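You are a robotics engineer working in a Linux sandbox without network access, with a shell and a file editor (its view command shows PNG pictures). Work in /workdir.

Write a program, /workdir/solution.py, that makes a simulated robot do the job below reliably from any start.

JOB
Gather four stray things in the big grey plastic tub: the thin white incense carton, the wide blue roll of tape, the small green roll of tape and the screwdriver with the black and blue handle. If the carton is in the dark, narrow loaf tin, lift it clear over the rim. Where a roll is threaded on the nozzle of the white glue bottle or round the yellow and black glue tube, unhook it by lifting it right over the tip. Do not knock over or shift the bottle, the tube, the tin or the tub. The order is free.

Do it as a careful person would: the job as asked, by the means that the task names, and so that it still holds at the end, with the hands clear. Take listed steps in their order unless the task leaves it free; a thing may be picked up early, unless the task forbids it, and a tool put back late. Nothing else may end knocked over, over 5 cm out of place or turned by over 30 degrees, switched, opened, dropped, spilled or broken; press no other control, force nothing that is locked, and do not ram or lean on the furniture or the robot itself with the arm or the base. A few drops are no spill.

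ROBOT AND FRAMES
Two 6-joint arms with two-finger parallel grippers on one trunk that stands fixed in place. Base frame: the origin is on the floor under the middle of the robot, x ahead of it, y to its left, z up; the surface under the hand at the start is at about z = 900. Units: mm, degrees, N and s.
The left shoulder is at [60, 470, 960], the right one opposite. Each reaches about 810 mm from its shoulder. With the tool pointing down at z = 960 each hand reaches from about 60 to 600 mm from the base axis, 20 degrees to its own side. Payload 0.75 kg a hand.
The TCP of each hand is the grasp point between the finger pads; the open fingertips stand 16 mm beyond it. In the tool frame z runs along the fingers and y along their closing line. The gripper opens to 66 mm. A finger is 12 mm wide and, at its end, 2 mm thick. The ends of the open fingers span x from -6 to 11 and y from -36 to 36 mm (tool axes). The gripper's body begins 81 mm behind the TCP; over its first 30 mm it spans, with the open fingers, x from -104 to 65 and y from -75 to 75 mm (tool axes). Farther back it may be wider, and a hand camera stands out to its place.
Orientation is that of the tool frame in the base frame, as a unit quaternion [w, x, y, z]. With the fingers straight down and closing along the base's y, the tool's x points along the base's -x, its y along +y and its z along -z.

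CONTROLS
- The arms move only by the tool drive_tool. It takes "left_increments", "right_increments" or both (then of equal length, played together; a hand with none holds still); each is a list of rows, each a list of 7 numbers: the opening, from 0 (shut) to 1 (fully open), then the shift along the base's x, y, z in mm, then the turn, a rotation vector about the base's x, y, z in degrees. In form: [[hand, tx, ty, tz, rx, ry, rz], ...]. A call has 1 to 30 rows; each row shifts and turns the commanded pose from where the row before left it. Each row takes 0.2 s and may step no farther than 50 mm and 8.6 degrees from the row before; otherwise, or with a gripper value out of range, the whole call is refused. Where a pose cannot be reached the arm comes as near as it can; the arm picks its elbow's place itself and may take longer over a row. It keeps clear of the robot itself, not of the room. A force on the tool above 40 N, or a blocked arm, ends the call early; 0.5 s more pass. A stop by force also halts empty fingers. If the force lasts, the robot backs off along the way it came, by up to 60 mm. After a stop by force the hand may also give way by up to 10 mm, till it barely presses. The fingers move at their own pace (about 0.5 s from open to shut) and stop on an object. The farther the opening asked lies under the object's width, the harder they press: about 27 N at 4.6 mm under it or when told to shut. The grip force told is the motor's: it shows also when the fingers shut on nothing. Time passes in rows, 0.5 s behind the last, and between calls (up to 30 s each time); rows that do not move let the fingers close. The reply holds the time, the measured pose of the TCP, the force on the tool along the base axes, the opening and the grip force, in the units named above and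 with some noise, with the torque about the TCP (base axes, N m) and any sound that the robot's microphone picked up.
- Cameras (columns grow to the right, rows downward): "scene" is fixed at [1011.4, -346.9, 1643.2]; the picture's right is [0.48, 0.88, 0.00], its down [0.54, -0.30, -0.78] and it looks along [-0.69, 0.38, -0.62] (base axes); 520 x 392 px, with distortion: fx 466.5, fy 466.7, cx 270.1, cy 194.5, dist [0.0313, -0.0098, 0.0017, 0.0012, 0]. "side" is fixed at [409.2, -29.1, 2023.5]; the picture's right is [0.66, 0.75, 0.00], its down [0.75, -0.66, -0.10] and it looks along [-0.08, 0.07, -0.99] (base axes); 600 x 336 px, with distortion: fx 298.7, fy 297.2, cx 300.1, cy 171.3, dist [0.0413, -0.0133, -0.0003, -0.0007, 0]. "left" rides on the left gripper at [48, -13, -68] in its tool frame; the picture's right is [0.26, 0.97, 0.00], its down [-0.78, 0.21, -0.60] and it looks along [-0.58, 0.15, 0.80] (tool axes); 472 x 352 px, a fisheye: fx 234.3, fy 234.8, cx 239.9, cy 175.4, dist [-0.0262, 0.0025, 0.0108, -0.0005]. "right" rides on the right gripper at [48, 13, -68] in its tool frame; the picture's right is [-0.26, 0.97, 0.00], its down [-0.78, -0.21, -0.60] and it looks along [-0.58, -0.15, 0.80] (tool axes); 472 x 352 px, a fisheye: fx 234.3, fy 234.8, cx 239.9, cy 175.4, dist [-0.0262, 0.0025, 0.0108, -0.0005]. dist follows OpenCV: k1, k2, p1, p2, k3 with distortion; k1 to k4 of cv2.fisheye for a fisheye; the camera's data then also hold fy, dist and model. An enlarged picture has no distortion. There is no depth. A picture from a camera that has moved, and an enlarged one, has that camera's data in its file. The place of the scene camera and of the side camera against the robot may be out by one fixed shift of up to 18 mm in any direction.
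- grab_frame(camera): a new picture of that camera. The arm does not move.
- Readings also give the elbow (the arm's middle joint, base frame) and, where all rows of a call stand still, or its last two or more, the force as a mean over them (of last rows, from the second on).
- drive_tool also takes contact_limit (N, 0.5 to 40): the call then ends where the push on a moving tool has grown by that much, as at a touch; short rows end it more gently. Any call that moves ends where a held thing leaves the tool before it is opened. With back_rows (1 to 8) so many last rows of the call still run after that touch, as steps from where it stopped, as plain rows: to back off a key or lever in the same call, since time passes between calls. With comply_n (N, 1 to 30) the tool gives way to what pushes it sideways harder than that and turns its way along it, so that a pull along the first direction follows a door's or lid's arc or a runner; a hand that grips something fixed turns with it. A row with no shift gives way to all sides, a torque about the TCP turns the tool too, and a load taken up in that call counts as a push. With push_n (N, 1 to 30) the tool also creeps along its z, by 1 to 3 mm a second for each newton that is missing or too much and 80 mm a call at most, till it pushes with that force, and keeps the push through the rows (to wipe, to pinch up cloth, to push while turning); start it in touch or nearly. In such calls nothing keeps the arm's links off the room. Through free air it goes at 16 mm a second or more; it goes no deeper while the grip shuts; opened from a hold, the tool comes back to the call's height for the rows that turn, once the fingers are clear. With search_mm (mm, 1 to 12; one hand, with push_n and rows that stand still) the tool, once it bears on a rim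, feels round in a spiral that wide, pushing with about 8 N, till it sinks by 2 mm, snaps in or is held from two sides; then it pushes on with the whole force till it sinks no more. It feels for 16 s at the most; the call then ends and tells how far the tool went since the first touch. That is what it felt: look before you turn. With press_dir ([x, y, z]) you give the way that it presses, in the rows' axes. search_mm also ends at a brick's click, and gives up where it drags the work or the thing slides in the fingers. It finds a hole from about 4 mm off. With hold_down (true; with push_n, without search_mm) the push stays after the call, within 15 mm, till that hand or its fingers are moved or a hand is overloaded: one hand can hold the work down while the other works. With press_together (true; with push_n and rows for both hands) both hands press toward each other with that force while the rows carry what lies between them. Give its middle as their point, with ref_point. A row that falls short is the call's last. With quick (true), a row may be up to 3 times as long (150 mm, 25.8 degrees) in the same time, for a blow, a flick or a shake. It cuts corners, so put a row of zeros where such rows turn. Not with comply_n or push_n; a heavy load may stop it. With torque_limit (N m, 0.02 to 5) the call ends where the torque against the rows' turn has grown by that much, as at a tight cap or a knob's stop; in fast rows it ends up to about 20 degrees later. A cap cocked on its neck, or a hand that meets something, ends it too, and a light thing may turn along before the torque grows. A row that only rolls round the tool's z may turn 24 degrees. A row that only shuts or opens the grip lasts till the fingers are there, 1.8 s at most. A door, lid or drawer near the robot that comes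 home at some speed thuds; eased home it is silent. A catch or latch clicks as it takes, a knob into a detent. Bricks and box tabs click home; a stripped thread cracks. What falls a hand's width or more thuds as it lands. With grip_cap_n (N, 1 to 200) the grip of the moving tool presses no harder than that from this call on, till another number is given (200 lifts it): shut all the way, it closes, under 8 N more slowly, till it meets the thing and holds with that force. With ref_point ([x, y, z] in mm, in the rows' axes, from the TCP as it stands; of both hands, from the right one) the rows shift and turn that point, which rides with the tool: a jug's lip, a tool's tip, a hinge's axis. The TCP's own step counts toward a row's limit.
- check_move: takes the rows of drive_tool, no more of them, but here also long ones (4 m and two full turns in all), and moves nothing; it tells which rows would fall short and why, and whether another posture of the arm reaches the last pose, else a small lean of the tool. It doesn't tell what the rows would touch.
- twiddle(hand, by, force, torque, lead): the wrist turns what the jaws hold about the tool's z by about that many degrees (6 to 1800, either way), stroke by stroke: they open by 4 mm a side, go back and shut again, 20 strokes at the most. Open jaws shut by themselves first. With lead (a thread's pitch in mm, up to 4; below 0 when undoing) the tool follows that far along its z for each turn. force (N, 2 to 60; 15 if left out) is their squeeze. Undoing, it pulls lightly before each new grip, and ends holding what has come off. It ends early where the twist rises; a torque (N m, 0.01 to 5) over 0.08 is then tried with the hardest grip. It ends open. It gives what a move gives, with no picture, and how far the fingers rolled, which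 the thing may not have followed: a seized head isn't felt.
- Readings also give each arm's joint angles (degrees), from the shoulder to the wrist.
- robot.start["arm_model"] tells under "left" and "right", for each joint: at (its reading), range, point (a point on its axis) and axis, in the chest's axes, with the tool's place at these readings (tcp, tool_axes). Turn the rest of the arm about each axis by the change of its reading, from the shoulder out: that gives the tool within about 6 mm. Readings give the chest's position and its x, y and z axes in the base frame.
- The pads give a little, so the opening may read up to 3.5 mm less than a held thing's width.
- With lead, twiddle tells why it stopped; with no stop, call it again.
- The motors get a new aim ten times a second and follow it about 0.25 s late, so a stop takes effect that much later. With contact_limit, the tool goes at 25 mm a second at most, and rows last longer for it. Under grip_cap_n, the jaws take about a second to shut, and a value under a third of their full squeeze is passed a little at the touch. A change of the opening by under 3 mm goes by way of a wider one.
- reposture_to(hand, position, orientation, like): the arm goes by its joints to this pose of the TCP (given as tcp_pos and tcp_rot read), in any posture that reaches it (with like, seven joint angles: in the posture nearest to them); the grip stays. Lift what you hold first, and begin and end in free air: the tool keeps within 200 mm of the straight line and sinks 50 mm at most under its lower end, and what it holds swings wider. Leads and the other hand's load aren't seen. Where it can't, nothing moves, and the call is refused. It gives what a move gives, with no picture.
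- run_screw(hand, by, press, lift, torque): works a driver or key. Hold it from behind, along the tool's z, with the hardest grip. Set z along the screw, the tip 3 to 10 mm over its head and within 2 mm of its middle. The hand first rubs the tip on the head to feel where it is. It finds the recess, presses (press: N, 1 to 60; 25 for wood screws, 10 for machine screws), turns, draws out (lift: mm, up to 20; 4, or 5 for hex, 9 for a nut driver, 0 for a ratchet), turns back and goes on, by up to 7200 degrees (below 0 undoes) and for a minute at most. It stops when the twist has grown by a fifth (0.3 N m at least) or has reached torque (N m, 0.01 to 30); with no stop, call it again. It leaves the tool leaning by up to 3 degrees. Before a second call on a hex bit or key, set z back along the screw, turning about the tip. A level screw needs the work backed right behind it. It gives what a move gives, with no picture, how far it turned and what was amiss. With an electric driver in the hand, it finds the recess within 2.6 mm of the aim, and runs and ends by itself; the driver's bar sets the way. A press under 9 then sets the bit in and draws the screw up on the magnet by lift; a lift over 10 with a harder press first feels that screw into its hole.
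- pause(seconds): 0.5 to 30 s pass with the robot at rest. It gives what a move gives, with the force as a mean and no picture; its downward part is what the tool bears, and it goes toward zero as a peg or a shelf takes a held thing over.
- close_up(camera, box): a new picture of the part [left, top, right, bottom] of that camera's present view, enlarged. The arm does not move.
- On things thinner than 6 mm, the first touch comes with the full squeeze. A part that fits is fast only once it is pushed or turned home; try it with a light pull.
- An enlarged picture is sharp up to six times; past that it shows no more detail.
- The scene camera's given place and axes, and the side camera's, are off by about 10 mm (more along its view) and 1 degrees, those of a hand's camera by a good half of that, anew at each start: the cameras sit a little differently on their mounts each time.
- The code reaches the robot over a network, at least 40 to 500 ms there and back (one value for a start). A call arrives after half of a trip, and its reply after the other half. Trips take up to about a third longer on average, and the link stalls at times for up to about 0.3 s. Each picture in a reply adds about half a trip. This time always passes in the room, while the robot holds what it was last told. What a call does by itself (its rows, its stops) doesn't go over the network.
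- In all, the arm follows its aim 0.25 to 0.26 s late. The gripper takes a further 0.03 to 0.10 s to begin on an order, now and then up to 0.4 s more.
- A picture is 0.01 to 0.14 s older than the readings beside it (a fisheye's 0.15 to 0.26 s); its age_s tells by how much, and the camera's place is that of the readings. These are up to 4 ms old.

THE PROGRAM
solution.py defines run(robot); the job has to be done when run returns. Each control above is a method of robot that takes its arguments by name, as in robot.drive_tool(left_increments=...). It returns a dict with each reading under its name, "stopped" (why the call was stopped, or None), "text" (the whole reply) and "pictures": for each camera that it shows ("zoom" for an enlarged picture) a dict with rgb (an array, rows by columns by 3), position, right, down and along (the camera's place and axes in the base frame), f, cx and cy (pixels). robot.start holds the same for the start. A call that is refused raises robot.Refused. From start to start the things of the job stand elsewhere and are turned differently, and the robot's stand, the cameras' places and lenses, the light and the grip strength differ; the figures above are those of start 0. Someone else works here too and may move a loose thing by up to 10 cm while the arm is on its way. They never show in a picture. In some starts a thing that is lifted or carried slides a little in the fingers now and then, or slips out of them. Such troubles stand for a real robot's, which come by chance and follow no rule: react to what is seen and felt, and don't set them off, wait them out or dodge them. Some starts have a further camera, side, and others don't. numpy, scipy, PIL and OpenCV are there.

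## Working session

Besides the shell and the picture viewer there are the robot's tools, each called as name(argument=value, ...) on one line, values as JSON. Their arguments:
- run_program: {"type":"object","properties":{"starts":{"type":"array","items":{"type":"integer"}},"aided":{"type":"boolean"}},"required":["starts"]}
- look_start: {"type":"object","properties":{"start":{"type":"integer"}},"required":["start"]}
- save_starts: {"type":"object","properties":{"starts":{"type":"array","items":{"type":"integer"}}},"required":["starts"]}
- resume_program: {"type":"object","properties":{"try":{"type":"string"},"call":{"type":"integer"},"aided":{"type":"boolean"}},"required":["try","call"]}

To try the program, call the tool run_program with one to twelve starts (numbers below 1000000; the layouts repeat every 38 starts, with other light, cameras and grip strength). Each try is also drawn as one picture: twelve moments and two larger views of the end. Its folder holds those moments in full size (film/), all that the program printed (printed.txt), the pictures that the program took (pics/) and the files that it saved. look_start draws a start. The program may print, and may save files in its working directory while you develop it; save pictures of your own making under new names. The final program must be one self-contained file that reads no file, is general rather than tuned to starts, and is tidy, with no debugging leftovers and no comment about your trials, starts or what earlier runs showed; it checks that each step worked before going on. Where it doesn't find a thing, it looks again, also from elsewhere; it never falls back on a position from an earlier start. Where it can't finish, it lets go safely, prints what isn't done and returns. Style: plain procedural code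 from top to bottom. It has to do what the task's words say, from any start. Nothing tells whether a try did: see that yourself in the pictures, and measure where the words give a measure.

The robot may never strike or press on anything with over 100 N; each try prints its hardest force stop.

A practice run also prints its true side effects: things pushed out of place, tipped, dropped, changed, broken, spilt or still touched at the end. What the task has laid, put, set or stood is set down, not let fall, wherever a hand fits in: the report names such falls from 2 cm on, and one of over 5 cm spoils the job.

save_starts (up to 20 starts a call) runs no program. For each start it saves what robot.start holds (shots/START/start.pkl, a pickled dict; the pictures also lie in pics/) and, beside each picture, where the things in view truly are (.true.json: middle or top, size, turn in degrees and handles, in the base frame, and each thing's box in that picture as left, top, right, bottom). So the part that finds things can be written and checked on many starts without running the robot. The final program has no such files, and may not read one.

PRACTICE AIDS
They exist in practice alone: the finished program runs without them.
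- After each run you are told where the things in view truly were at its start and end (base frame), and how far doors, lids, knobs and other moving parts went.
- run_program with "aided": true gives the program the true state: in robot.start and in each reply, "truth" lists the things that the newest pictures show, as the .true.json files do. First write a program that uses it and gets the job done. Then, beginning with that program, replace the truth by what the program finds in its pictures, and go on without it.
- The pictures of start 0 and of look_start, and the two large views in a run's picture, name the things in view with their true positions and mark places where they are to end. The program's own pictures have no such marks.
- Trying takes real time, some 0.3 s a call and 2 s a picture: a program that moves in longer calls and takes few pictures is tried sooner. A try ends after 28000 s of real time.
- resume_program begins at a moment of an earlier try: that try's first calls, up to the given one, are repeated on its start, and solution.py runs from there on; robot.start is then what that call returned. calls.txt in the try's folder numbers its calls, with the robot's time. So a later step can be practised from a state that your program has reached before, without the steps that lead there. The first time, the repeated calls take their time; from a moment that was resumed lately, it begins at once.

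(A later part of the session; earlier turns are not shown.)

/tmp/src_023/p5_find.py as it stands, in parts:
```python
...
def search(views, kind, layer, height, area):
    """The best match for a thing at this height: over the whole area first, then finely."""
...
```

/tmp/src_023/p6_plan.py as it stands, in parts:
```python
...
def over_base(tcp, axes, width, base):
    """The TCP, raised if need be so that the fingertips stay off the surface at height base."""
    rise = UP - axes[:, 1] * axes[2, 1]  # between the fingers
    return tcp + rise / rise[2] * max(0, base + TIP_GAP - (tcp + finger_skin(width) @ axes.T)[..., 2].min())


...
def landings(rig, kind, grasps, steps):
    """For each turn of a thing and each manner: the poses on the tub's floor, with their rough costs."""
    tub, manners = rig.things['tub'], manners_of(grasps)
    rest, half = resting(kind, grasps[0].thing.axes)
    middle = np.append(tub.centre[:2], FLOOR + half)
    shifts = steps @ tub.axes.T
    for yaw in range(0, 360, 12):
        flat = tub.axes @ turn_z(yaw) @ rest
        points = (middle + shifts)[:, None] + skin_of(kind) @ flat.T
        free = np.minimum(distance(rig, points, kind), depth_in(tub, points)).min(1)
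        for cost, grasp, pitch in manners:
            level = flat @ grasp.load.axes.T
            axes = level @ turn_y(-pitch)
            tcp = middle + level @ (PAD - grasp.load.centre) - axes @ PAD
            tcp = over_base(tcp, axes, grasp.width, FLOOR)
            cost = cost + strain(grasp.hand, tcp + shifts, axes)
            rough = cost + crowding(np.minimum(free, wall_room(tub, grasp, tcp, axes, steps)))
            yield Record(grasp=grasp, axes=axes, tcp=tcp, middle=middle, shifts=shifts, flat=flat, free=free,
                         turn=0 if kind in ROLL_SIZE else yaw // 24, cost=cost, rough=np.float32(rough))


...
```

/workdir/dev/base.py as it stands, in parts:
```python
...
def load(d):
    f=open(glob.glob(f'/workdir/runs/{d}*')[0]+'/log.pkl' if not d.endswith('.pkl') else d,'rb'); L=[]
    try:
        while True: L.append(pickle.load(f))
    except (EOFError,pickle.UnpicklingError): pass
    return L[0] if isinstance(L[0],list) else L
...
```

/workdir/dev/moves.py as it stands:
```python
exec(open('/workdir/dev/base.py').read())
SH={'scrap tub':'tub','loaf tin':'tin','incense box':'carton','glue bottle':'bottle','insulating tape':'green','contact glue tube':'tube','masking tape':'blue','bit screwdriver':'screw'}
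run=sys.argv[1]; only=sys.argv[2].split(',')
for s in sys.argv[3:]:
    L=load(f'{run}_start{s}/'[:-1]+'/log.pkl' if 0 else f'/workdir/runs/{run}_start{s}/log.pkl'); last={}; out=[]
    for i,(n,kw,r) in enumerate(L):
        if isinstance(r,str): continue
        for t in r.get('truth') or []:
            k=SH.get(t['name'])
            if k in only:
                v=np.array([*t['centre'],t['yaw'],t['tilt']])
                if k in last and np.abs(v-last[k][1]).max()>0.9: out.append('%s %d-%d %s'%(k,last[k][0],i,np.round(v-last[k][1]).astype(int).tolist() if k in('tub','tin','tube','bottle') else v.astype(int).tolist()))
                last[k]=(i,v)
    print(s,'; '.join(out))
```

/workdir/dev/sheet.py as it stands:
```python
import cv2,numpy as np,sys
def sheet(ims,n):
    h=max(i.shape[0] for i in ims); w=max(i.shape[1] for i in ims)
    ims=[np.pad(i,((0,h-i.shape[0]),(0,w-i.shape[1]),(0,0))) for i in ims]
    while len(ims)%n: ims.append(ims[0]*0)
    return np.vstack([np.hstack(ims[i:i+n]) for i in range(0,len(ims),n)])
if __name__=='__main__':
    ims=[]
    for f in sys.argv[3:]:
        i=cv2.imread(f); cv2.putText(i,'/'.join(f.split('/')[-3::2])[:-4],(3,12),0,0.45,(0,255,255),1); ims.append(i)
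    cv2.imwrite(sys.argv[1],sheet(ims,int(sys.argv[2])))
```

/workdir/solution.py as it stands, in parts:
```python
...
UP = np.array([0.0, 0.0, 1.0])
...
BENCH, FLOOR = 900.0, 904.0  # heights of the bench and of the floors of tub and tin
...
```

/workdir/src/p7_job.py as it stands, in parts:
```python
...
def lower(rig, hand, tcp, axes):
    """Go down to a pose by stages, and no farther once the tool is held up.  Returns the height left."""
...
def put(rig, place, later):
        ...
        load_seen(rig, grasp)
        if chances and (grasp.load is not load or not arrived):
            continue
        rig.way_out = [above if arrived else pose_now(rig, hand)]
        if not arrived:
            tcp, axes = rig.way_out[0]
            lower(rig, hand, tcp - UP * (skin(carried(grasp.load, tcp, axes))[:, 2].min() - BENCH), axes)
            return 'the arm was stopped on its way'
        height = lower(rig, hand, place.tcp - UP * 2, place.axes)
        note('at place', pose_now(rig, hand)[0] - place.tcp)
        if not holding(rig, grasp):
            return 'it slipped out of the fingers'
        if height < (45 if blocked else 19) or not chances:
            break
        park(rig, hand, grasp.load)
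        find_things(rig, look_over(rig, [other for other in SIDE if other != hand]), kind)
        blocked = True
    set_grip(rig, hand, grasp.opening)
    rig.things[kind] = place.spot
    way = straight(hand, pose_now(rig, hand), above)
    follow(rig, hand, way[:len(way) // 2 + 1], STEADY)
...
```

```bash
cd /workdir && cat dev/base.py; cat > dev/t_set.py <<'P'
exec(open('/workdir/dev/base.py').read())
import glob,re
NAME={'carton':'incense box','green roll':'insulating tape','blue roll':'masking tape','screwdriver':'bit screwdriver'}
REST={'carton':911,'green roll':913.5,'blue roll':916.5,'screwdriver':919}
for d in sorted(sum([glob.glob(f'/workdir/runs/{r}_start*') for r in sys.argv[1:]],[])):
    L=load(d+'/log.pkl'); kind=None
    for l in open(d+'/notes.txt'):
        m=re.search(r" plan (.*?) \('(\w+)', (-?\d+), (-?\d+)",l)
        if m: kind,hand,tilt,lean=m[1],m[2],m[3],m[4]
        m=re.search(r'in hand .*? \[(.*?)\]',l)
        if m: dz=float(m[1].split()[2])
        m=re.match(r' *(\d+) .* at place \[(.*)\]',l)
        if m:
            i=int(m[1])-1; z=float(m[2].split()[2])
            def T(j,name):
                for t in L[j][2].get('truth') or []:
                    if t['name']==name: return np.array(t['centre'],float)
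                return np.full(3,np.nan)
            f=[L[j][2][hand+'_force'][2] for j in (i-1,i,i+1)]
            mv=lambda a,b,n: np.linalg.norm((T(b,n)-T(a,n))[:2])
            print('%-12s %-11s lean %3s z %4.1f load %4.1f over %4.1f  dF %5.1f | tub low %.0f open %.0f up %.0f | thing open %.0f up %.0f'%(d[-12:].strip('/'),kind,lean,z,dz,T(i,NAME[kind])[2]-REST[kind],f[1]-f[0],mv(i-1,i,'scrap tub'),mv(i,i+1,'scrap tub'),mv(i+1,i+2,'scrap tub'),mv(i,i+1,NAME[kind]),mv(i+1,i+2,NAME[kind])))
P
export OMP_NUM_THREADS=1 OPENBLAS_NUM_THREADS=1; python dev/t_set.py 022 025 028 | sort -k2,3 -s | cut -c1-130
```

```text
import sys,pickle,time,glob,os
sys.path.insert(0,'/workdir/dev')
from sheet import sheet
SRC=sorted(glob.glob('/workdir/src/p*.py'))
for f in SRC: exec(compile(open(f).read(),f,'exec'))
np.set_printoptions(precision=2, suppress=True, linewidth=200)
def load(d):
    f=open(glob.glob(f'/workdir/runs/{d}*')[0]+'/log.pkl' if not d.endswith('.pkl') else d,'rb'); L=[]
    try:
        while True: L.append(pickle.load(f))
    except (EOFError,pickle.UnpicklingError): pass
    return L[0] if isinstance(L[0],list) else L
def log_views(L):
    V=[]; last=L[0][2]
    for n,(name,kw,r) in enumerate(L):
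        if isinstance(r,str): continue
        if 'left_tcp_pos' in r: last=r
        if name in('grab_frame','close_up') and kw['camera'] in SIDE:
            v=make_view(list(r['pictures'].values())[0],kw['camera'],last); v.call=n; v.truth=r.get('truth'); V.append(v)
    return V
def log_rig(L,n=32):
    V=log_views(L); rig=new_rig(Record(start=L[0][2]))
    for h in SIDE:
        rig.free[h]=free_pixels([v for v in V[:n] if v.hand==h])
    rig.white={h:white_level([v for v in V[:n] if v.hand==h],rig.free[h]) for h in SIDE}
    for v in V: v.free=rig.free[v.hand]; v.white=rig.white[v.hand]; place_view(v,np.zeros(13))
    for v in V[:n]: add_view(rig,v)
    rig.all=V
    return rig
def truths(L):
    T={}
    for _,_,r in L:
        if not isinstance(r,str):
            for t in r.get('truth') or []: T.setdefault(t['name'],t)
    return T
def cached(only=None):
    for f in sorted(glob.glob('/workdir/cache/*.pkl'),key=lambda f:int(os.path.basename(f)[:-4])):
        n=int(os.path.basename(f)[:-4])
        if only is None or n in only:
            rig=pickle.load(open(f,'rb')); rig.white={h:white_level([v for v in rig.views if v.hand==h],rig.free[h]) for h in SIDE}
            rig.errors={h:np.append(e,0)[:13] for h,e in rig.errors.items()}; rig.things={}
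            for v in rig.all: v.boxes=[]; v.layers={}; v.white=rig.white[v.hand]
            yield n,rig

def use(name):
    src=open(f'/workdir/dev/{name}.py').read(); src=src[:src.rindex('if __name__')]
    exec(src.replace("exec(open('/workdir/dev/base.py').read())",'pass'),globals())
022_start52  blue roll   lean   0 z -1.6 load -0.0 over  0.5  dF   1.4 | tub low 0 open 0 up 0 | thing open 1 up 0
022_start55  blue roll   lean   0 z -2.8 load -4.4 over  0.5  dF   2.8 | tub low 0 open 0 up 0 | thing open 1 up 0
022_start56  blue roll   lean   7 z  1.0 load -3.0 over  4.5  dF   2.9 | tub low 0 open 0 up 0 | thing open 0 up 0
022_start59  blue roll   lean   7 z  1.5 load -1.2 over  1.5  dF   4.0 | tub low 0 open 0 up 0 | thing open 0 up 0
022_start60  blue roll   lean   7 z  2.1 load -4.2 over  5.5  dF  11.3 | tub low 0 open 0 up 0 | thing open 1 up 0
022_start63  blue roll   lean   0 z -0.7 load -0.5 over  0.5  dF   4.9 | tub low 0 open 0 up 0 | thing open 0 up 0
022_start64  blue roll   lean -21 z  1.5 load -4.1 over  7.5  dF   7.0 | tub low 0 open 0 up 0 | thing open 1 up 0
022_start66  blue roll   lean  -7 z  4.2 load  0.0 over  5.5  dF   7.9 | tub low 0 open 0 up 0 | thing open 1 up 0
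025_start79  blue roll   lean -14 z  2.8 load  0.7 over  5.5  dF   2.6 | tub low 0 open 0 up 0 | thing open 1 up 0
025_start85  blue roll   lean   0 z  7.0 load  1.3 over  6.5  dF   2.7 | tub low 0 open 0 up 0 | thing open 2 up 0
025_start91  blue roll   lean -14 z  1.7 load -0.9 over  4.5  dF   3.8 | tub low 0 open 0 up 0 | thing open 1 up 0
025_start94  blue roll   lean  -7 z  2.3 load -2.1 over  3.5  dF   2.9 | tub low 0 open 0 up 0 | thing open 1 up 0
028_start98  blue roll   lean   7 z  2.0 load -4.0 over  5.5  dF   5.8 | tub low 0 open 0 up 0 | thing open 2 up 0
028_start99  blue roll   lean   7 z -0.3 load -1.9 over  5.5  dF   3.3 | tub low 0 open 0 up 0 | thing open 1 up 0
022_start52  carton      lean   0 z  1.2 load  3.7 over  1.0  dF  -1.6 | tub low 0 open 0 up 0 | thing open 0 up 0
022_start55  carton      lean  -7 z  4.1 load  0.4 over  1.0  dF   1.1 | tub low 0 open 0 up 0 | thing open 1 up 0
022_start56  carton      lean   0 z  2.2 load  3.0 over  2.0  dF   4.4 | tub low 0 open 0 up 0 | thing open 0 up 0
022_start59  carton      lean   0 z  0.5 load  3.3 over  0.0  dF   2.3 | tub low 0 open 0 up 0 | thing open 0 up 0
022_start60  carton      lean   0 z  2.4 load  2.4 over  1.0  dF  -4.8 | tub low 0 open 0 up 0 | thing open 0 up 0
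022_start63  carton      lean   0 z  0.8 load  1.9 over  0.0  dF   0.7 | tub low 0 open 0 up 0 | thing open 0 up 0
022_start64  carton      lean   0 z  1.8 load  3.6 over  0.0  dF   0.2 | tub low 0 open 0 up 0 | thing open 0 up 0
022_start66  carton      lean   0 z  1.7 load  4.2 over  0.0  dF   0.9 | tub low 0 open 0 up 0 | thing open 0 up 0
025_start79  carton      lean   0 z  0.8 load  2.8 over  0.0  dF  -3.9 | tub low 0 open 0 up 0 | thing open 0 up 0
025_start85  carton      lean   0 z  2.2 load  1.3 over  0.0  dF   4.0 | tub low 0 open 0 up 0 | thing open 1 up 0
025_start91  carton      lean  14 z  0.8 load -1.6 over  0.0  dF  -1.0 | tub low 0 open 0 up 0 | thing open 0 up 0
025_start94  carton      lean   0 z  0.6 load  3.1 over  0.0  dF   2.5 | tub low 0 open 0 up 0 | thing open 0 up 0
028_start98  carton      lean   0 z  0.8 load  2.1 over  0.0  dF   0.5 | tub low 0 open 0 up 0 | thing open 0 up 0
028_start99  carton      lean -14 z -0.1 load  2.7 over  1.0  dF   4.6 | tub low 0 open 0 up 0 | thing open 0 up 0
022_start52  green roll  lean   0 z -2.5 load -2.4 over  0.5  dF   1.8 | tub low 0 open 0 up 0 | thing open 0 up 0
022_start55  green roll  lean   0 z -0.6 load  0.3 over  2.5  dF   1.6 | tub low 0 open 0 up 0 | thing open 0 up 0
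022_start56  green roll  lean   0 z -0.7 load -1.1 over  0.5  dF   1.8 | tub low 0 open 0 up 0 | thing open 0 up 1
022_start59  green roll  lean   0 z  1.1 load -1.2 over  0.5  dF   4.7 | tub low 0 open 0 up 0 | thing open 0 up 0
022_start60  green roll  lean   0 z  0.8 load -0.4 over  0.5  dF  -7.5 | tub low 0 open 0 up 0 | thing open 0 up 0
022_start63  green roll  lean   0 z -1.4 load -2.3 over  0.5  dF  -2.8 | tub low 0 open 0 up 0 | thing open 0 up 0
022_start64  green roll  lean   0 z -0.2 load  0.0 over  0.5  dF  -5.0 | tub low 0 open 0 up 0 | thing open 1 up 0
022_start66  green roll  lean   0 z  3.2 load -2.6 over  1.5  dF   0.3 | tub low 0 open 0 up 0 | thing open 0 up 0
025_start79  green roll  lean   0 z -2.2 load -0.7 over  0.5  dF   2.3 | tub low 0 open 0 up 0 | thing open 0 up 0
025_start85  green roll  lean   0 z -2.0 load -1.2 over  0.5  dF  -6.4 | tub low 0 open 0 up 0 | thing open 0 up 0
025_start91  green roll  lean   0 z  1.4 load -1.0 over  2.5  dF   4.0 | tub low 0 open 0 up 0 | thing open 1 up 0
025_start94  green roll  lean   0 z  0.4 load -1.8 over  0.5  dF  -4.1 | tub low 0 open 0 up 0 | thing open 0 up 0
028_start98  green roll  lean   0 z -1.2 load -1.5 over  0.5  dF   5.4 | tub low 0 open 0 up 0 | thing open 0 up 0
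028_start99  green roll  lean   0 z -1.6 load -2.0 over  0.5  dF  -0.8 | tub low 0 open 0 up 0 | thing open 1 up 0
022_start52  screwdriver lean   0 z -2.1 load -1.3 over  0.0  dF   0.6 | tub low 0 open 0 up 0 | thing open 0 up 0
022_start55  screwdriver lean   0 z  0.5 load -0.1 over  1.0  dF   9.8 | tub low 0 open 0 up 0 | thing open 1 up 0
022_start56  screwdriver lean   7 z -0.6 load -2.2 over  0.0  dF   0.3 | tub low 0 open 0 up 0 | thing open 0 up 0
022_start59  screwdriver lean   0 z -0.1 load -0.6 over  0.0  dF   2.8 | tub low 0 open 0 up 0 | thing open 1 up 0
022_start60  screwdriver lean   7 z  4.7 load -1.7 over 10.0  dF   3.2 | tub low 0 open 0 up 0 | thing open 4 up 9
022_start63  screwdriver lean   0 z  1.4 load -0.1 over  0.0  dF   2.7 | tub low 0 open 0 up 0 | thing open 0 up 0
022_start64  screwdriver lean   7 z  3.0 load  0.5 over  7.0  dF   5.2 | tub low 0 open 0 up 0 | thing open 7 up 1
022_start66  screwdriver lean  -7 z -0.2 load -1.2 over  0.0  dF   4.3 | tub low 0 open 0 up 0 | thing open 0 up 0
025_start79  screwdriver lean   0 z -0.2 load -2.0 over  0.0  dF  -6.9 | tub low 0 open 1 up 0 | thing open 1 up 0
025_start85  screwdriver lean   0 z  1.8 load -0.8 over  0.0  dF   3.2 | tub low 0 open 0 up 0 | thing open 0 up 0
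025_start91  screwdriver lean  -7 z -2.2 load -2.1 over  0.0  dF  -1.0 | tub low 0 open 0 up 0 | thing open 6 up 0
025_start94  screwdriver lean  -7 z -1.7 load -0.2 over  0.0  dF   0.6 | tub low 0 open 0 up 0 | thing open 5 up 0
028_start98  screwdriver lean   0 z  1.8 load -1.0 over  0.0  dF   0.3 | tub low 0 open 0 up 0 | thing open 1 up 0
028_start99  screwdriver lean   0 z -0.5 load  0.4 over  0.0  dF   0.5 | tub low 0 open 0 up 0 | thing open 0 up 0
028_start100 blue roll   lean -14 z  5.6 load -0.7 over  9.5  dF  10.5 | tub low 0 open 0 up 0 | thing open 1 up 0
028_start101 blue roll   lean -21 z  5.4 load -1.3 over  6.5  dF   3.6 | tub low 0 open 0 up 0 | thing open 1 up 0
028_start102 blue roll   lean   7 z  1.5 load -0.8 over  1.5  dF   1.7 | tub low 0 open 0 up 0 | thing open 0 up 0
028_start103 blue roll   lean   0 z -0.5 load -1.8 over  0.5  dF   1.6 | tub low 0 open 0 up 0 | thing open 0 up 0
028_start104 blue roll   lean   0 z -0.1 load -2.6 over  0.5  dF   0.6 | tub low 0 open 0 up 0 | thing open 0 up 0
028_start105 blue roll   lean -21 z  2.0 load  1.6 over  1.5  dF   3.8 | tub low 0 open 0 up 0 | thing open 0 up 0
028_start100 carton      lean   0 z  2.6 load  4.7 over  1.0  dF   8.7 | tub low 0 open 0 up 0 | thing open 1 up 0
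028_start101 carton      lean   0 z  5.0 load  4.0 over  5.0  dF   7.6 | tub low 0 open 0 up 0 | thing open 1 up 0
028_start102 carton      lean   0 z  0.1 load  2.6 over  0.0  dF  -4.7 | tub low 0 open 0 up 0 | thing open 0 up 0
028_start103 carton      lean   0 z  1.0 load  1.5 over  1.0  dF   0.1 | tub low 0 open 0 up 0 | thing open 0 up 0
028_start104 carton      lean   0 z  0.3 load  2.7 over  0.0  dF   0.7 | tub low 0 open 0 up 0 | thing open 0 up 0
028_start105 carton      lean   0 z -1.2 load  1.4 over  0.0  dF   2.4 | tub low 0 open 0 up 0 | thing open 1 up 0
028_start100 green roll  lean   0 z  1.9 load -2.8 over  5.5  dF   0.7 | tub low 0 open 0 up 0 | thing open 0 up 0
028_start101 green roll  lean   0 z -0.1 load -0.8 over  0.5  dF   1.6 | tub low 0 open 0 up 0 | thing open 0 up 0
028_start102 green roll  lean   0 z -1.3 load -1.2 over  0.5  dF   2.3 | tub low 0 open 0 up 0 | thing open 0 up 0
028_start103 green roll  lean   0 z -2.1 load -2.3 over  0.5  dF   1.4 | tub low 0 open 0 up 0 | thing open 1 up 0
028_start104 green roll  lean   0 z -0.4 load -0.1 over  0.5  dF   9.7 | tub low 0 open 0 up 0 | thing open 0 up 0
028_start105 green roll  lean   0 z -0.7 load  1.5 over  6.5  dF   0.7 | tub low 0 open 0 up 0 | thing open 0 up 0
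028_start100 screwdriver lean   0 z  1.8 load  0.0 over  0.0  dF  -2.1 | tub low 0 open 0 up 0 | thing open 0 up 0
028_start101 screwdriver lean   7 z  0.5 load -1.8 over  3.0  dF  -1.2 | tub low 0 open 0 up 0 | thing open 1 up 0
028_start102 screwdriver lean  -7 z  2.3 load  0.2 over  8.0  dF   4.1 | tub low 0 open 0 up 0 | thing open 3 up 0
028_start103 screwdriver lean   0 z  1.1 load -0.6 over  0.0  dF   1.4 | tub low 0 open 0 up 0 | thing open 1 up 0
028_start104 screwdriver lean  -7 z -1.8 load -3.4 over  0.0  dF  -0.4 | tub low 0 open 8 up 0 | thing open 10 up 39
028_start105 screwdriver lean   0 z  0.8 load  0.2 over  0.0  dF   1.9 | tub low 0 open 0 up 0 | thing open 5 up 1
```

```bash
cd /workdir && python - <<'P'
def sub(f, a, b):
    p='src/'+f; s=open(p).read()
    assert s.count(a)==1,(f,a,s.count(a))
    open(p,'w').write(s.replace(a,b))
sub('p6_plan.py',"""            tcp = over_base(tcp, axes, grasp.width, FLOOR)
""","""            tcp = over_base(tcp, axes, grasp.opening, FLOOR)  # a finger opening on the floor drags the tub
""")
sub('p7_job.py',"lower(rig, hand, place.tcp - UP * 2, place.axes)","lower(rig, hand, place.tcp, place.axes)")
sub('p7_job.py',"height < (45 if blocked else 19)","height < (43 if blocked else 17)")
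P
dev/build.sh debug; cp solution.py dev/sol_029.py
```

```text
1471 solution.py
```

run_program(starts=[104,106,107,108,109,110,111,112,113], aided=true)

```text
start 104: the program ran to its end; ended at 368 s after 217 calls; force stops 0; side effects: none; picture: runs/029_start104/film.png
truly, at the start (base frame, mm): incense box middle [399.0, 245.0, 911.0], turned -90.0 degrees; scrap tub middle [401.0, 6.0, 945.0], turned -86.0 degrees; insulating tape middle [508.0, -254.0, 1030.0], turned 141.0 degrees; masking tape middle [390.0, -257.0, 912.0], turned -90.0 degrees; bit screwdriver middle [622.0, 453.0, 914.0], turned 108.0 degrees; contact glue tube middle [380.0, -240.0, 975.0], turned -90.0 degrees; glue bottle middle [508.0, -254.0, 987.0], turned 141.0 degrees; loaf tin middle [415.0, 245.0, 935.0], turned 0.0 degrees; support batten middle [605.0, -580.0, 922.0], turned -90.0 degrees
truly, at the end (base frame, mm): incense box middle [426.0, 50.0, 911.0], turned -135.0 degrees; scrap tub middle [401.0, 6.0, 945.0], turned -86.0 degrees; insulating tape middle [450.0, 107.0, 913.0], turned 175.0 degrees; masking tape middle [408.0, -55.0, 916.0], turned 108.0 degrees; bit screwdriver middle [345.0, 0.0, 918.0], turned -3.0 degrees; contact glue tube middle [380.0, -240.0, 975.0], turned -90.0 degrees; glue bottle middle [508.0, -254.0, 987.0], turned 141.0 degrees; loaf tin middle [415.0, 245.0, 935.0], turned 0.0 degrees; support batten middle [605.0, -580.0, 922.0], turned -90.0 degrees
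truly, parts that move: driver trigger slides from 0 (shut) to 8 (open) mm: -0 at the start, -0 to -0 on the way, -0 at the end; direction switch slides from -4 (shut) to 4 (open) mm: -0 at the start, -0 to -0 on the way, -0 at the end; driver chuck turns from 0 (shut) to 360 (open) degrees: -0 at the start, -0 to -0 on the way, -0 at the end; meter dial turns from 0 (shut) to 165 (open) degrees: 0 at the start, 0 to 0 on the way, 0 at the end; spare battery release button turns from 0 (shut) to 14 (open) degrees: -0 at the start, -0 to -0 on the way, -0 at the end
blue roll: set down in the tub
screwdriver: set down in the tub
carton: set down in the tub
green roll: set down in the tub
All four things are in the tub.

start 106: the program ran to its end; ended at 355 s after 213 calls; force stops 0; side effects: none; picture: runs/029_start106/film.png
truly, at the start (base frame, mm): incense box middle [376.0, 160.0, 911.0], turned 90.0 degrees; scrap tub middle [380.0, -100.0, 945.0], turned -90.0 degrees; insulating tape middle [461.0, -353.0, 1030.0], turned 57.0 degrees; masking tape middle [340.0, -357.0, 912.0], turned -90.0 degrees; bit screwdriver middle [572.0, 353.0, 914.0], turned 108.0 degrees; contact glue tube middle [330.0, -340.0, 975.0], turned -90.0 degrees; glue bottle middle [461.0, -353.0, 987.0], turned 57.0 degrees; loaf tin middle [360.0, 160.0, 935.0], turned -180.0 degrees; 13 amp fuse middle [527.0, -212.0, 903.0], turned -10.0 degrees; small heating element middle [655.0, 515.0, 934.0], turned 80.0 degrees
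truly, at the end (base frame, mm): incense box middle [363.0, -59.0, 911.0], turned 29.0 degrees; scrap tub middle [380.0, -100.0, 945.0], turned -90.0 degrees; insulating tape middle [407.0, -12.0, 913.0], turned 106.0 degrees; masking tape middle [336.0, -161.0, 916.0], turned 24.0 degrees; bit screwdriver middle [445.0, -135.0, 919.0], turned 16.0 degrees; contact glue tube middle [330.0, -340.0, 975.0], turned -90.0 degrees; glue bottle middle [461.0, -353.0, 987.0], turned 57.0 degrees; loaf tin middle [360.0, 160.0, 935.0], turned -180.0 degrees; flat bit middle [547.0, -453.0, 903.0], turned -50.0 degrees; support batten middle [555.0, -680.0, 922.0], turned -90.0 degrees; small heating element middle [655.0, 515.0, 934.0], turned 80.0 degrees; 13 amp fuse middle [527.0, -212.0, 903.0], turned -10.0 degrees
truly, parts that move: direction switch slides from -4 (shut) to 4 (open) mm: -0 at the start, -0 to -0 on the way, -0 at the end; driver trigger slides from 0 (shut) to 8 (open) mm: -0 at the start, -0 to -0 on the way, -0 at the end; driver chuck turns from 0 (shut) to 360 (open) degrees: -0 at the start, -0 to -0 on the way, -0 at the end; top tool drawer slides from 0 (shut) to 420 (open) mm: 0 at the start, 0 to 0 on the way, 0 at the end; meter dial turns from 0 (shut) to 165 (open) degrees: 0 at the start, 0 to 0 on the way, 0 at the end; second tool drawer slides from 0 (shut) to 420 (open) mm: 0 at the start, 0 to 0 on the way, 0 at the end
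blue roll: set down in the tub
screwdriver: set down in the tub
carton: set down in the tub
green roll: set down in the tub
All four things are in the tub.

start 107: the program ran to its end; ended at 356 s after 214 calls; force stops 0; side effects: none; picture: runs/029_start107/film.png
truly, at the start (base frame, mm): incense box middle [399.0, 245.0, 911.0], turned -90.0 degrees; scrap tub middle [430.0, 0.0, 945.0], turned -90.0 degrees; insulating tape middle [509.0, -288.0, 1030.0], turned 107.0 degrees; masking tape middle [390.0, -257.0, 912.0], turned -90.0 degrees; bit screwdriver middle [622.0, 453.0, 914.0], turned 108.0 degrees; contact glue tube middle [380.0, -240.0, 975.0], turned -90.0 degrees; glue bottle middle [509.0, -288.0, 987.0], turned 107.0 degrees; loaf tin middle [415.0, 245.0, 935.0], turned 0.0 degrees; support batten middle [605.0, -580.0, 922.0], turned -90.0 degrees; flat bit middle [597.0, -353.0, 903.0], turned -50.0 degrees
truly, at the end (base frame, mm): incense box middle [443.0, 52.0, 911.0], turned -138.0 degrees; scrap tub middle [430.0, 0.0, 945.0], turned -90.0 degrees; insulating tape middle [485.0, 87.0, 913.0], turned 123.0 degrees; masking tape middle [442.0, -68.0, 916.0], turned 129.0 degrees; bit screwdriver middle [362.0, -31.0, 919.0], turned -5.0 degrees; contact glue tube middle [380.0, -240.0, 975.0], turned -90.0 degrees; glue bottle middle [509.0, -288.0, 987.0], turned 107.0 degrees; loaf tin middle [415.0, 245.0, 935.0], turned 0.0 degrees; support batten middle [605.0, -580.0, 922.0], turned -90.0 degrees; flat bit middle [597.0, -353.0, 903.0], turned -50.0 degrees
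truly, parts that move: driver trigger slides from 0 (shut) to 8 (open) mm: -0 at the start, -0 to -0 on the way, -0 at the end; direction switch slides from -4 (shut) to 4 (open) mm: -0 at the start, -0 to -0 on the way, -0 at the end; meter dial turns from 0 (shut) to 165 (open) degrees: 0 at the start, 0 to 0 on the way, 0 at the end; driver chuck turns from 0 (shut) to 360 (open) degrees: -0 at the start, -0 to -0 on the way, -0 at the end; top tool drawer slides from 0 (shut) to 420 (open) mm: 0 at the start, 0 to 0 on the way, 0 at the end
blue roll: set down in the tub
screwdriver: set down in the tub
carton: set down in the tub
green roll: set down in the tub
All four things are in the tub.

start 108: the program ran to its end; ended at 384 s after 216 calls; force stops 1, the hardest at 40 N; side effects: none; picture: runs/029_start108/film.png
truly, at the start (base frame, mm): incense box middle [410.0, 242.0, 911.0], turned -94.0 degrees; scrap tub middle [430.0, 0.0, 945.0], turned -90.0 degrees; insulating tape middle [497.0, -345.0, 1030.0], turned -29.0 degrees; masking tape middle [390.0, -257.0, 912.0], turned -90.0 degrees; bit screwdriver middle [622.0, 453.0, 914.0], turned 108.0 degrees; contact glue tube middle [380.0, -240.0, 975.0], turned -90.0 degrees; glue bottle middle [497.0, -345.0, 987.0], turned -29.0 degrees; loaf tin middle [426.0, 241.0, 935.0], turned -5.0 degrees; support batten middle [605.0, -580.0, 922.0], turned -90.0 degrees
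truly, at the end (base frame, mm): incense box middle [458.0, 41.0, 911.0], turned -138.0 degrees; scrap tub middle [430.0, 0.0, 945.0], turned -90.0 degrees; insulating tape middle [491.0, 99.0, 913.0], turned -5.0 degrees; masking tape middle [439.0, -61.0, 916.0], turned 139.0 degrees; bit screwdriver middle [364.0, 15.0, 919.0], turned -6.0 degrees; contact glue tube middle [380.0, -240.0, 975.0], turned -90.0 degrees; glue bottle middle [497.0, -345.0, 987.0], turned -29.0 degrees; loaf tin middle [426.0, 241.0, 935.0], turned -4.0 degrees; support batten middle [605.0, -580.0, 922.0], turned -90.0 degrees
truly, parts that move: direction switch slides from -4 (shut) to 4 (open) mm: -0 at the start, -0 to -0 on the way, -0 at the end; driver trigger slides from 0 (shut) to 8 (open) mm: -0 at the start, -0 to -0 on the way, -0 at the end; driver chuck turns from 0 (shut) to 360 (open) degrees: -0 at the start, -0 to -0 on the way, -0 at the end; meter dial turns from 0 (shut) to 165 (open) degrees: 0 at the start, 0 to 0 on the way, 0 at the end; top tool drawer slides from 0 (shut) to 420 (open) mm: 0 at the start, 0 to 0 on the way, 0 at the end
blue roll: set down in the tub
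screwdriver: set down in the tub
carton: set down in the tub
green roll: set down in the tub
All four things are in the tub.

start 109: the program ran to its end; ended at 422 s after 217 calls; force stops 0; side effects: none; picture: runs/029_start109/film.png
truly, at the start (base frame, mm): incense box middle [399.0, 195.0, 911.0], turned -90.0 degrees; scrap tub middle [430.0, -50.0, 945.0], turned -90.0 degrees; insulating tape middle [499.0, -314.0, 1030.0], turned 138.0 degrees; masking tape middle [390.0, -307.0, 912.0], turned -90.0 degrees; bit screwdriver middle [622.0, 403.0, 914.0], turned 108.0 degrees; contact glue tube middle [380.0, -290.0, 975.0], turned -90.0 degrees; glue bottle middle [499.0, -314.0, 987.0], turned 138.0 degrees; loaf tin middle [415.0, 195.0, 935.0], turned 0.0 degrees; flat bit middle [597.0, -403.0, 903.0], turned -50.0 degrees; support batten middle [605.0, -630.0, 922.0], turned -90.0 degrees
truly, at the end (base frame, mm): incense box middle [388.0, -16.0, 911.0], turned 150.0 degrees; scrap tub middle [430.0, -50.0, 945.0], turned -90.0 degrees; insulating tape middle [503.0, 28.0, 913.0], turned 157.0 degrees; masking tape middle [424.0, -113.0, 916.0], turned 115.0 degrees; bit screwdriver middle [485.0, -54.0, 919.0], turned 30.0 degrees; contact glue tube middle [380.0, -290.0, 975.0], turned -90.0 degrees; glue bottle middle [499.0, -314.0, 987.0], turned 138.0 degrees; loaf tin middle [415.0, 195.0, 935.0], turned 0.0 degrees; flat bit middle [597.0, -403.0, 903.0], turned -50.0 degrees; support batten middle [605.0, -630.0, 922.0], turned -90.0 degrees
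truly, parts that move: driver trigger slides from 0 (shut) to 8 (open) mm: -0 at the start, -0 to -0 on the way, -0 at the end; direction switch slides from -4 (shut) to 4 (open) mm: -0 at the start, -0 to -0 on the way, -0 at the end; driver chuck turns from 0 (shut) to 360 (open) degrees: -0 at the start, -0 to -0 on the way, -0 at the end; meter dial turns from 0 (shut) to 165 (open) degrees: 0 at the start, 0 to 0 on the way, 0 at the end; top tool drawer slides from 0 (shut) to 420 (open) mm: 0 at the start, 0 to 0 on the way, 0 at the end
blue roll: set down in the tub
screwdriver: set down in the tub
carton: set down in the tub
green roll: set down in the tub
All four things are in the tub.

start 110: the program ran to its end; ended at 357 s after 211 calls; force stops 0; side effects: none; picture: runs/029_start110/film.png
truly, at the start (base frame, mm): incense box middle [394.0, 152.0, 911.0], turned -100.0 degrees; scrap tub middle [430.0, -100.0, 945.0], turned -90.0 degrees; insulating tape middle [497.0, -334.0, 1030.0], turned 125.0 degrees; masking tape middle [390.0, -357.0, 912.0], turned -90.0 degrees; bit screwdriver middle [622.0, 353.0, 914.0], turned 108.0 degrees; contact glue tube middle [380.0, -340.0, 975.0], turned -90.0 degrees; glue bottle middle [497.0, -334.0, 987.0], turned 125.0 degrees; loaf tin middle [410.0, 149.0, 935.0], turned -10.0 degrees; 13 amp fuse middle [577.0, -212.0, 903.0], turned -10.0 degrees
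truly, at the end (base frame, mm): incense box middle [432.0, -95.0, 911.0], turned -149.0 degrees; scrap tub middle [430.0, -100.0, 945.0], turned -90.0 degrees; insulating tape middle [448.0, -12.0, 913.0], turned 175.0 degrees; masking tape middle [387.0, -173.0, 916.0], turned 3.0 degrees; bit screwdriver middle [497.0, -129.0, 919.0], turned 18.0 degrees; contact glue tube middle [380.0, -340.0, 975.0], turned -90.0 degrees; glue bottle middle [497.0, -334.0, 987.0], turned 125.0 degrees; loaf tin middle [410.0, 149.0, 935.0], turned -10.0 degrees; flat bit middle [597.0, -453.0, 903.0], turned -50.0 degrees
truly, parts that move: driver trigger slides from 0 (shut) to 8 (open) mm: -0 at the start, -0 to -0 on the way, -0 at the end; driver chuck turns from 0 (shut) to 360 (open) degrees: -0 at the start, -0 to -0 on the way, -0 at the end; direction switch slides from -4 (shut) to 4 (open) mm: -0 at the start, -0 to -0 on the way, -0 at the end; meter dial turns from 0 (shut) to 165 (open) degrees: 0 at the start, 0 to 0 on the way, 0 at the end; top tool drawer slides from 0 (shut) to 420 (open) mm: 0 at the start, 0 to 0 on the way, 0 at the end; second tool drawer slides from 0 (shut) to 420 (open) mm: 0 at the start, 0 to 0 on the way, 0 at the end
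blue roll: set down in the tub
screwdriver: set down in the tub
carton: set down in the tub
green roll: set down in the tub
All four things are in the tub.

start 111: the program ran to its end; ended at 372 s after 213 calls; force stops 0; side effects: none; picture: runs/029_start111/film.png
truly, at the start (base frame, mm): incense box middle [363.0, 193.0, 911.0], turned -95.0 degrees; scrap tub middle [380.0, -50.0, 945.0], turned -90.0 degrees; insulating tape middle [457.0, -360.0, 1030.0], turned -92.0 degrees; masking tape middle [340.0, -307.0, 912.0], turned -90.0 degrees; bit screwdriver middle [572.0, 403.0, 914.0], turned 108.0 degrees; contact glue tube middle [330.0, -290.0, 975.0], turned -90.0 degrees; glue bottle middle [457.0, -360.0, 987.0], turned -92.0 degrees; loaf tin middle [379.0, 192.0, 935.0], turned -5.0 degrees; scorched heating element middle [631.0, -265.0, 914.0], turned -120.0 degrees; small heating element middle [655.0, 565.0, 934.0], turned 80.0 degrees
truly, at the end (base frame, mm): incense box middle [416.0, -14.0, 911.0], turned -138.0 degrees; scrap tub middle [380.0, -50.0, 945.0], turned -90.0 degrees; insulating tape middle [450.0, 45.0, 913.0], turned -64.0 degrees; masking tape middle [404.0, -123.0, 916.0], turned 133.0 degrees; bit screwdriver middle [332.0, -60.0, 919.0], turned -6.0 degrees; contact glue tube middle [330.0, -290.0, 975.0], turned -90.0 degrees; glue bottle middle [457.0, -360.0, 987.0], turned -92.0 degrees; loaf tin middle [379.0, 192.0, 935.0], turned -5.0 degrees; support batten middle [555.0, -630.0, 922.0], turned -90.0 degrees; small heating element middle [655.0, 565.0, 934.0], turned 80.0 degrees
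truly, parts that move: direction switch slides from -4 (shut) to 4 (open) mm: -0 at the start, -0 to -0 on the way, -0 at the end; driver trigger slides from 0 (shut) to 8 (open) mm: -0 at the start, -0 to -0 on the way, -0 at the end; driver chuck turns from 0 (shut) to 360 (open) degrees: -0 at the start, -0 to -0 on the way, -0 at the end; meter dial turns from 0 (shut) to 165 (open) degrees: 0 at the start, 0 to 0 on the way, 0 at the end; top tool drawer slides from 0 (shut) to 420 (open) mm: 0 at the start, 0 to 0 on the way, 0 at the end; battery release button turns from 0 (shut) to 14 (open) degrees: -0 at the start, -0 to -0 on the way, -0 at the end
blue roll: set down in the tub
screwdriver: set down in the tub
carton: set down in the tub
green roll: set down in the tub
All four things are in the tub.

start 112: the program ran to its end; ended at 449 s after 268 calls; force stops 0; side effects: none; picture: runs/029_start112/film.png
truly, at the start (base frame, mm): incense box middle [349.0, 145.0, 911.0], turned -90.0 degrees; scrap tub middle [380.0, -100.0, 945.0], turned -90.0 degrees; insulating tape middle [471.0, -373.0, 1030.0], turned -79.0 degrees; masking tape middle [340.0, -357.0, 912.0], turned -90.0 degrees; bit screwdriver middle [572.0, 353.0, 914.0], turned 108.0 degrees; contact glue tube middle [330.0, -340.0, 975.0], turned -90.0 degrees; glue bottle middle [471.0, -373.0, 987.0], turned -80.0 degrees; loaf tin middle [365.0, 145.0, 935.0], turned 0.0 degrees; small heating element middle [655.0, 515.0, 934.0], turned 80.0 degrees
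truly, at the end (base frame, mm): incense box middle [346.0, -49.0, 911.0], turned -137.0 degrees; scrap tub middle [380.0, -100.0, 945.0], turned -90.0 degrees; insulating tape middle [401.0, -11.0, 913.0], turned 9.0 degrees; masking tape middle [340.0, -165.0, 916.0], turned 174.0 degrees; bit screwdriver middle [445.0, -131.0, 919.0], turned 14.0 degrees; contact glue tube middle [330.0, -340.0, 975.0], turned -90.0 degrees; glue bottle middle [471.0, -373.0, 987.0], turned -80.0 degrees; loaf tin middle [365.0, 145.0, 935.0], turned 0.0 degrees; support batten middle [555.0, -680.0, 922.0], turned -90.0 degrees; small heating element middle [655.0, 515.0, 934.0], turned 80.0 degrees
truly, parts that move: direction switch slides from -4 (shut) to 4 (open) mm: -0 at the start, -0 to -0 on the way, -0 at the end; driver trigger slides from 0 (shut) to 8 (open) mm: -0 at the start, -0 to -0 on the way, -0 at the end; driver chuck turns from 0 (shut) to 360 (open) degrees: -0 at the start, -0 to -0 on the way, -0 at the end; meter dial turns from 0 (shut) to 165 (open) degrees: 0 at the start, 0 to 0 on the way, 0 at the end; top tool drawer slides from 0 (shut) to 420 (open) mm: 0 at the start, 0 to 0 on the way, 0 at the end; battery release button turns from 0 (shut) to 14 (open) degrees: -0 at the start, -0 to -0 on the way, -0 at the end; second tool drawer slides from 0 (shut) to 420 (open) mm: 0 at the start, 0 to 0 on the way, 0 at the end
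blue roll: it is not where it was
blue roll: set down in the tub
screwdriver: set down in the tub
carton: set down in the tub
green roll: set down in the tub
All four things are in the tub.

start 113: the program ran to its end; ended at 437 s after 215 calls; force stops 0; side effects: none; picture: runs/029_start113/film.png
truly, at the start (base frame, mm): incense box middle [489.0, 182.0, 911.0], turned 91.0 degrees; scrap tub middle [480.0, -50.0, 945.0], turned -90.0 degrees; insulating tape middle [552.0, -333.0, 1030.0], turned -126.0 degrees; masking tape middle [440.0, -307.0, 912.0], turned -90.0 degrees; bit screwdriver middle [672.0, 403.0, 914.0], turned 108.0 degrees; contact glue tube middle [430.0, -290.0, 975.0], turned -90.0 degrees; glue bottle middle [552.0, -333.0, 987.0], turned -126.0 degrees; loaf tin middle [473.0, 182.0, 935.0], turned -179.0 degrees; flat bit middle [647.0, -403.0, 903.0], turned -50.0 degrees
truly, at the end (base frame, mm): incense box middle [418.0, -5.0, 911.0], turned 6.0 degrees; scrap tub middle [480.0, -50.0, 945.0], turned -90.0 degrees; insulating tape middle [456.0, -134.0, 913.0], turned 123.0 degrees; masking tape middle [527.0, 20.0, 916.0], turned -120.0 degrees; bit screwdriver middle [518.0, -110.0, 919.0], turned 53.0 degrees; contact glue tube middle [430.0, -290.0, 975.0], turned -90.0 degrees; glue bottle middle [552.0, -333.0, 987.0], turned -126.0 degrees; loaf tin middle [473.0, 182.0, 935.0], turned -179.0 degrees; flat bit middle [647.0, -403.0, 903.0], turned -50.0 degrees
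truly, parts that move: driver trigger slides from 0 (shut) to 8 (open) mm: -0 at the start, -0 to -0 on the way, -0 at the end; direction switch slides from -4 (shut) to 4 (open) mm: -0 at the start, -0 to -0 on the way, -0 at the end; driver chuck turns from 0 (shut) to 360 (open) degrees: -0 at the start, -0 to -0 on the way, -0 at the end; meter dial turns from 0 (shut) to 165 (open) degrees: 0 at the start, 0 to 0 on the way, 0 at the end; top tool drawer slides from 0 (shut) to 420 (open) mm: 0 at the start, 0 to 0 on the way, 0 at the end; battery release button turns from 0 (shut) to 14 (open) degrees: -0 at the start, -0 to -0 on the way, -0 at the end
blue roll: set down in the tub
screwdriver: set down in the tub
carton: set down in the tub
green roll: set down in the tub
All four things are in the tub.
```

```bash
cd /workdir && export OMP_NUM_THREADS=1 OPENBLAS_NUM_THREADS=1; python dev/t_set.py 029 | sort -k2,3 -s | cut -c1-130; grep -B6 -A6 STOPPED runs/029_start108/notes.txt | cut -c1-160; python dev/moves.py 029 tub,tin,tube,bottle 104 106 107 108 109 110 111 112 113
```

```text
029_start104 blue roll   lean -14 z  1.7 load  1.2 over  0.5  dF   1.8 | tub low 0 open 0 up 0 | thing open 0 up 0
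029_start106 blue roll   lean   7 z  1.8 load -2.3 over  4.5  dF   3.4 | tub low 0 open 0 up 0 | thing open 2 up 0
029_start107 blue roll   lean -14 z  5.2 load  1.2 over  5.5  dF   1.0 | tub low 0 open 0 up 0 | thing open 0 up 0
029_start108 blue roll   lean -14 z  1.1 load -1.4 over  1.5  dF   0.8 | tub low 0 open 0 up 0 | thing open 0 up 0
029_start109 blue roll   lean -14 z  6.9 load  1.8 over  5.5  dF   2.0 | tub low 0 open 0 up 0 | thing open 1 up 0
029_start110 blue roll   lean   7 z -0.5 load -2.0 over  2.5  dF  -2.2 | tub low 0 open 0 up 0 | thing open 0 up 0
029_start111 blue roll   lean   7 z  0.0 load -5.4 over  5.5  dF   3.4 | tub low 0 open 0 up 0 | thing open 1 up 0
029_start112 blue roll   lean -21 z  3.3 load -0.6 over  4.5  dF   6.1 | tub low 0 open 0 up 0 | thing open 1 up 0
029_start113 blue roll   lean   7 z  2.3 load  0.1 over  1.5  dF   1.9 | tub low 0 open 0 up 0 | thing open 0 up 0
029_start104 carton      lean   0 z  0.9 load  1.0 over  0.0  dF   2.4 | tub low 0 open 0 up 0 | thing open 0 up 0
029_start106 carton      lean   0 z  6.2 load  2.8 over  0.0  dF   6.8 | tub low 0 open 0 up 0 | thing open 0 up 0
029_start107 carton      lean   0 z  0.2 load  5.4 over  0.0  dF  -6.7 | tub low 0 open 0 up 0 | thing open 1 up 0
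029_start108 carton      lean   0 z  1.1 load  3.4 over  0.0  dF  -1.0 | tub low 0 open 0 up 0 | thing open 0 up 0
029_start109 carton      lean   0 z  4.6 load  4.1 over  4.0  dF  -6.8 | tub low 0 open 0 up 0 | thing open 0 up 0
029_start110 carton      lean   0 z  0.9 load  2.5 over  3.0  dF  -0.6 | tub low 0 open 0 up 0 | thing open 1 up 0
029_start111 carton      lean   0 z  1.7 load  3.5 over  1.0  dF   8.3 | tub low 0 open 0 up 0 | thing open 0 up 0
029_start112 carton      lean   0 z  2.1 load -1.0 over  4.0  dF  -1.0 | tub low 0 open 0 up 0 | thing open 0 up 0
029_start113 carton      lean   7 z  4.0 load -0.7 over  6.0  dF   3.9 | tub low 0 open 0 up 0 | thing open 1 up 0
029_start104 green roll  lean   0 z  0.3 load -1.4 over  0.5  dF  -3.3 | tub low 0 open 0 up 0 | thing open 0 up 0
029_start106 green roll  lean   0 z  2.8 load -1.0 over  3.5  dF   7.1 | tub low 0 open 0 up 0 | thing open 1 up 0
029_start107 green roll  lean   0 z  3.5 load  0.9 over  0.5  dF  -1.1 | tub low 0 open 0 up 0 | thing open 0 up 0
029_start108 green roll  lean   0 z  0.5 load -0.1 over  0.5  dF   1.8 | tub low 0 open 0 up 0 | thing open 0 up 0
029_start109 green roll  lean   0 z  0.4 load -1.7 over  0.5  dF   1.0 | tub low 0 open 0 up 0 | thing open 1 up 0
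029_start110 green roll  lean   0 z -0.5 load -0.8 over  0.5  dF  -5.0 | tub low 0 open 0 up 0 | thing open 0 up 0
029_start111 green roll  lean   0 z -0.8 load -2.8 over  0.5  dF  -1.7 | tub low 0 open 0 up 0 | thing open 0 up 0
029_start112 green roll  lean   0 z  0.6 load -1.1 over  0.5  dF  -6.2 | tub low 0 open 0 up 0 | thing open 0 up 0
029_start113 green roll  lean   0 z  3.7 load  0.4 over  3.5  dF   5.2 | tub low 0 open 0 up 0 | thing open 1 up 0
029_start104 screwdriver lean  -7 z  1.2 load -3.5 over  4.0  dF  -0.9 | tub low 0 open 0 up 0 | thing open 8 up 1
029_start106 screwdriver lean   7 z  1.5 load -2.0 over 14.0  dF   1.6 | tub low 0 open 0 up 0 | thing open 4 up 0
029_start107 screwdriver lean  -7 z  1.0 load -1.0 over 12.0  dF   2.6 | tub low 0 open 0 up 0 | thing open 8 up 11
029_start108 screwdriver lean  -7 z  1.7 load -3.1 over  3.0  dF   5.4 | tub low 0 open 0 up 0 | thing open 1 up 0
029_start109 screwdriver lean   0 z  1.7 load -2.6 over  3.0  dF   4.9 | tub low 0 open 0 up 0 | thing open 1 up 0
029_start110 screwdriver lean   7 z -0.6 load -0.5 over  3.0  dF  -5.1 | tub low 0 open 0 up 0 | thing open 1 up 0
029_start111 screwdriver lean  -7 z  0.8 load -2.2 over  2.0  dF   2.5 | tub low 0 open 0 up 0 | thing open 2 up 0
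029_start112 screwdriver lean   7 z  2.8 load -2.5 over 14.0  dF   1.3 | tub low 0 open 0 up 0 | thing open 4 up 0
029_start113 screwdriver lean   0 z -0.9 load -0.6 over  1.0  dF  -1.4 | tub low 0 open 0 up 0 | thing open 2 up 0
156 301.6   lowered [-0.3  1.5  0.3]
157 303.5   lowered [-1.1  0.7  0.2]
158 305.0   lowered [-2.2  0.6  1.3]
159 307.1   lowered [-2.3  1.5 -0. ]
160 309.3   lowered [-1.5  0.4  0.5]
160 309.3 at place [-1.5  0.4  0.5]
162 311.7 STOPPED stopped in row 4 (right hand): the force on the tool passed its limit at 40
164 314.3 look green roll [-4.2 -0.5  0.3] score 0.96
165 316.5 travel right 0 -16
166 321.8 RESULT green roll None
217 383.4 found {'tub': '0.78', 'tin': '0.59', 'bottle': '0.43', 'tube': '0.66', 'blue roll': '0.94', 'screwdriver': '0.82', 'carton': '0.99', 'green roll': '0.
217 383.4 real 1278 s, cpu 80 s, 280 MB
104 bottle 149-150 [0, 0, 1, 0, 0]; bottle 151-152 [0, 0, -1, 0, 0]
106 bottle 145-146 [0, 0, 1, 0, 0]; bottle 147-148 [0, 0, -1, 0, 0]
107 bottle 146-147 [1, -1, 1, 0, 0]; bottle 148-149 [-1, 1, -1, 0, 0]
108 tin 117-118 [0, 0, 0, 1, 0]; bottle 147-148 [-1, 1, 1, 0, 1]; bottle 149-150 [1, -1, -1, 0, -1]
109 bottle 149-150 [0, 0, 1, 0, 0]; bottle 151-152 [0, 0, -1, 0, 0]
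110 bottle 143-144 [0, 1, 1, 0, 0]; bottle 144-145 [0, -1, 0, 0, 0]; bottle 145-146 [0, 0, -1, 0, 0]
111 bottle 146-147 [0, 0, 1, 0, 0]; bottle 148-149 [0, 0, -1, 0, 0]
112 
113 
```

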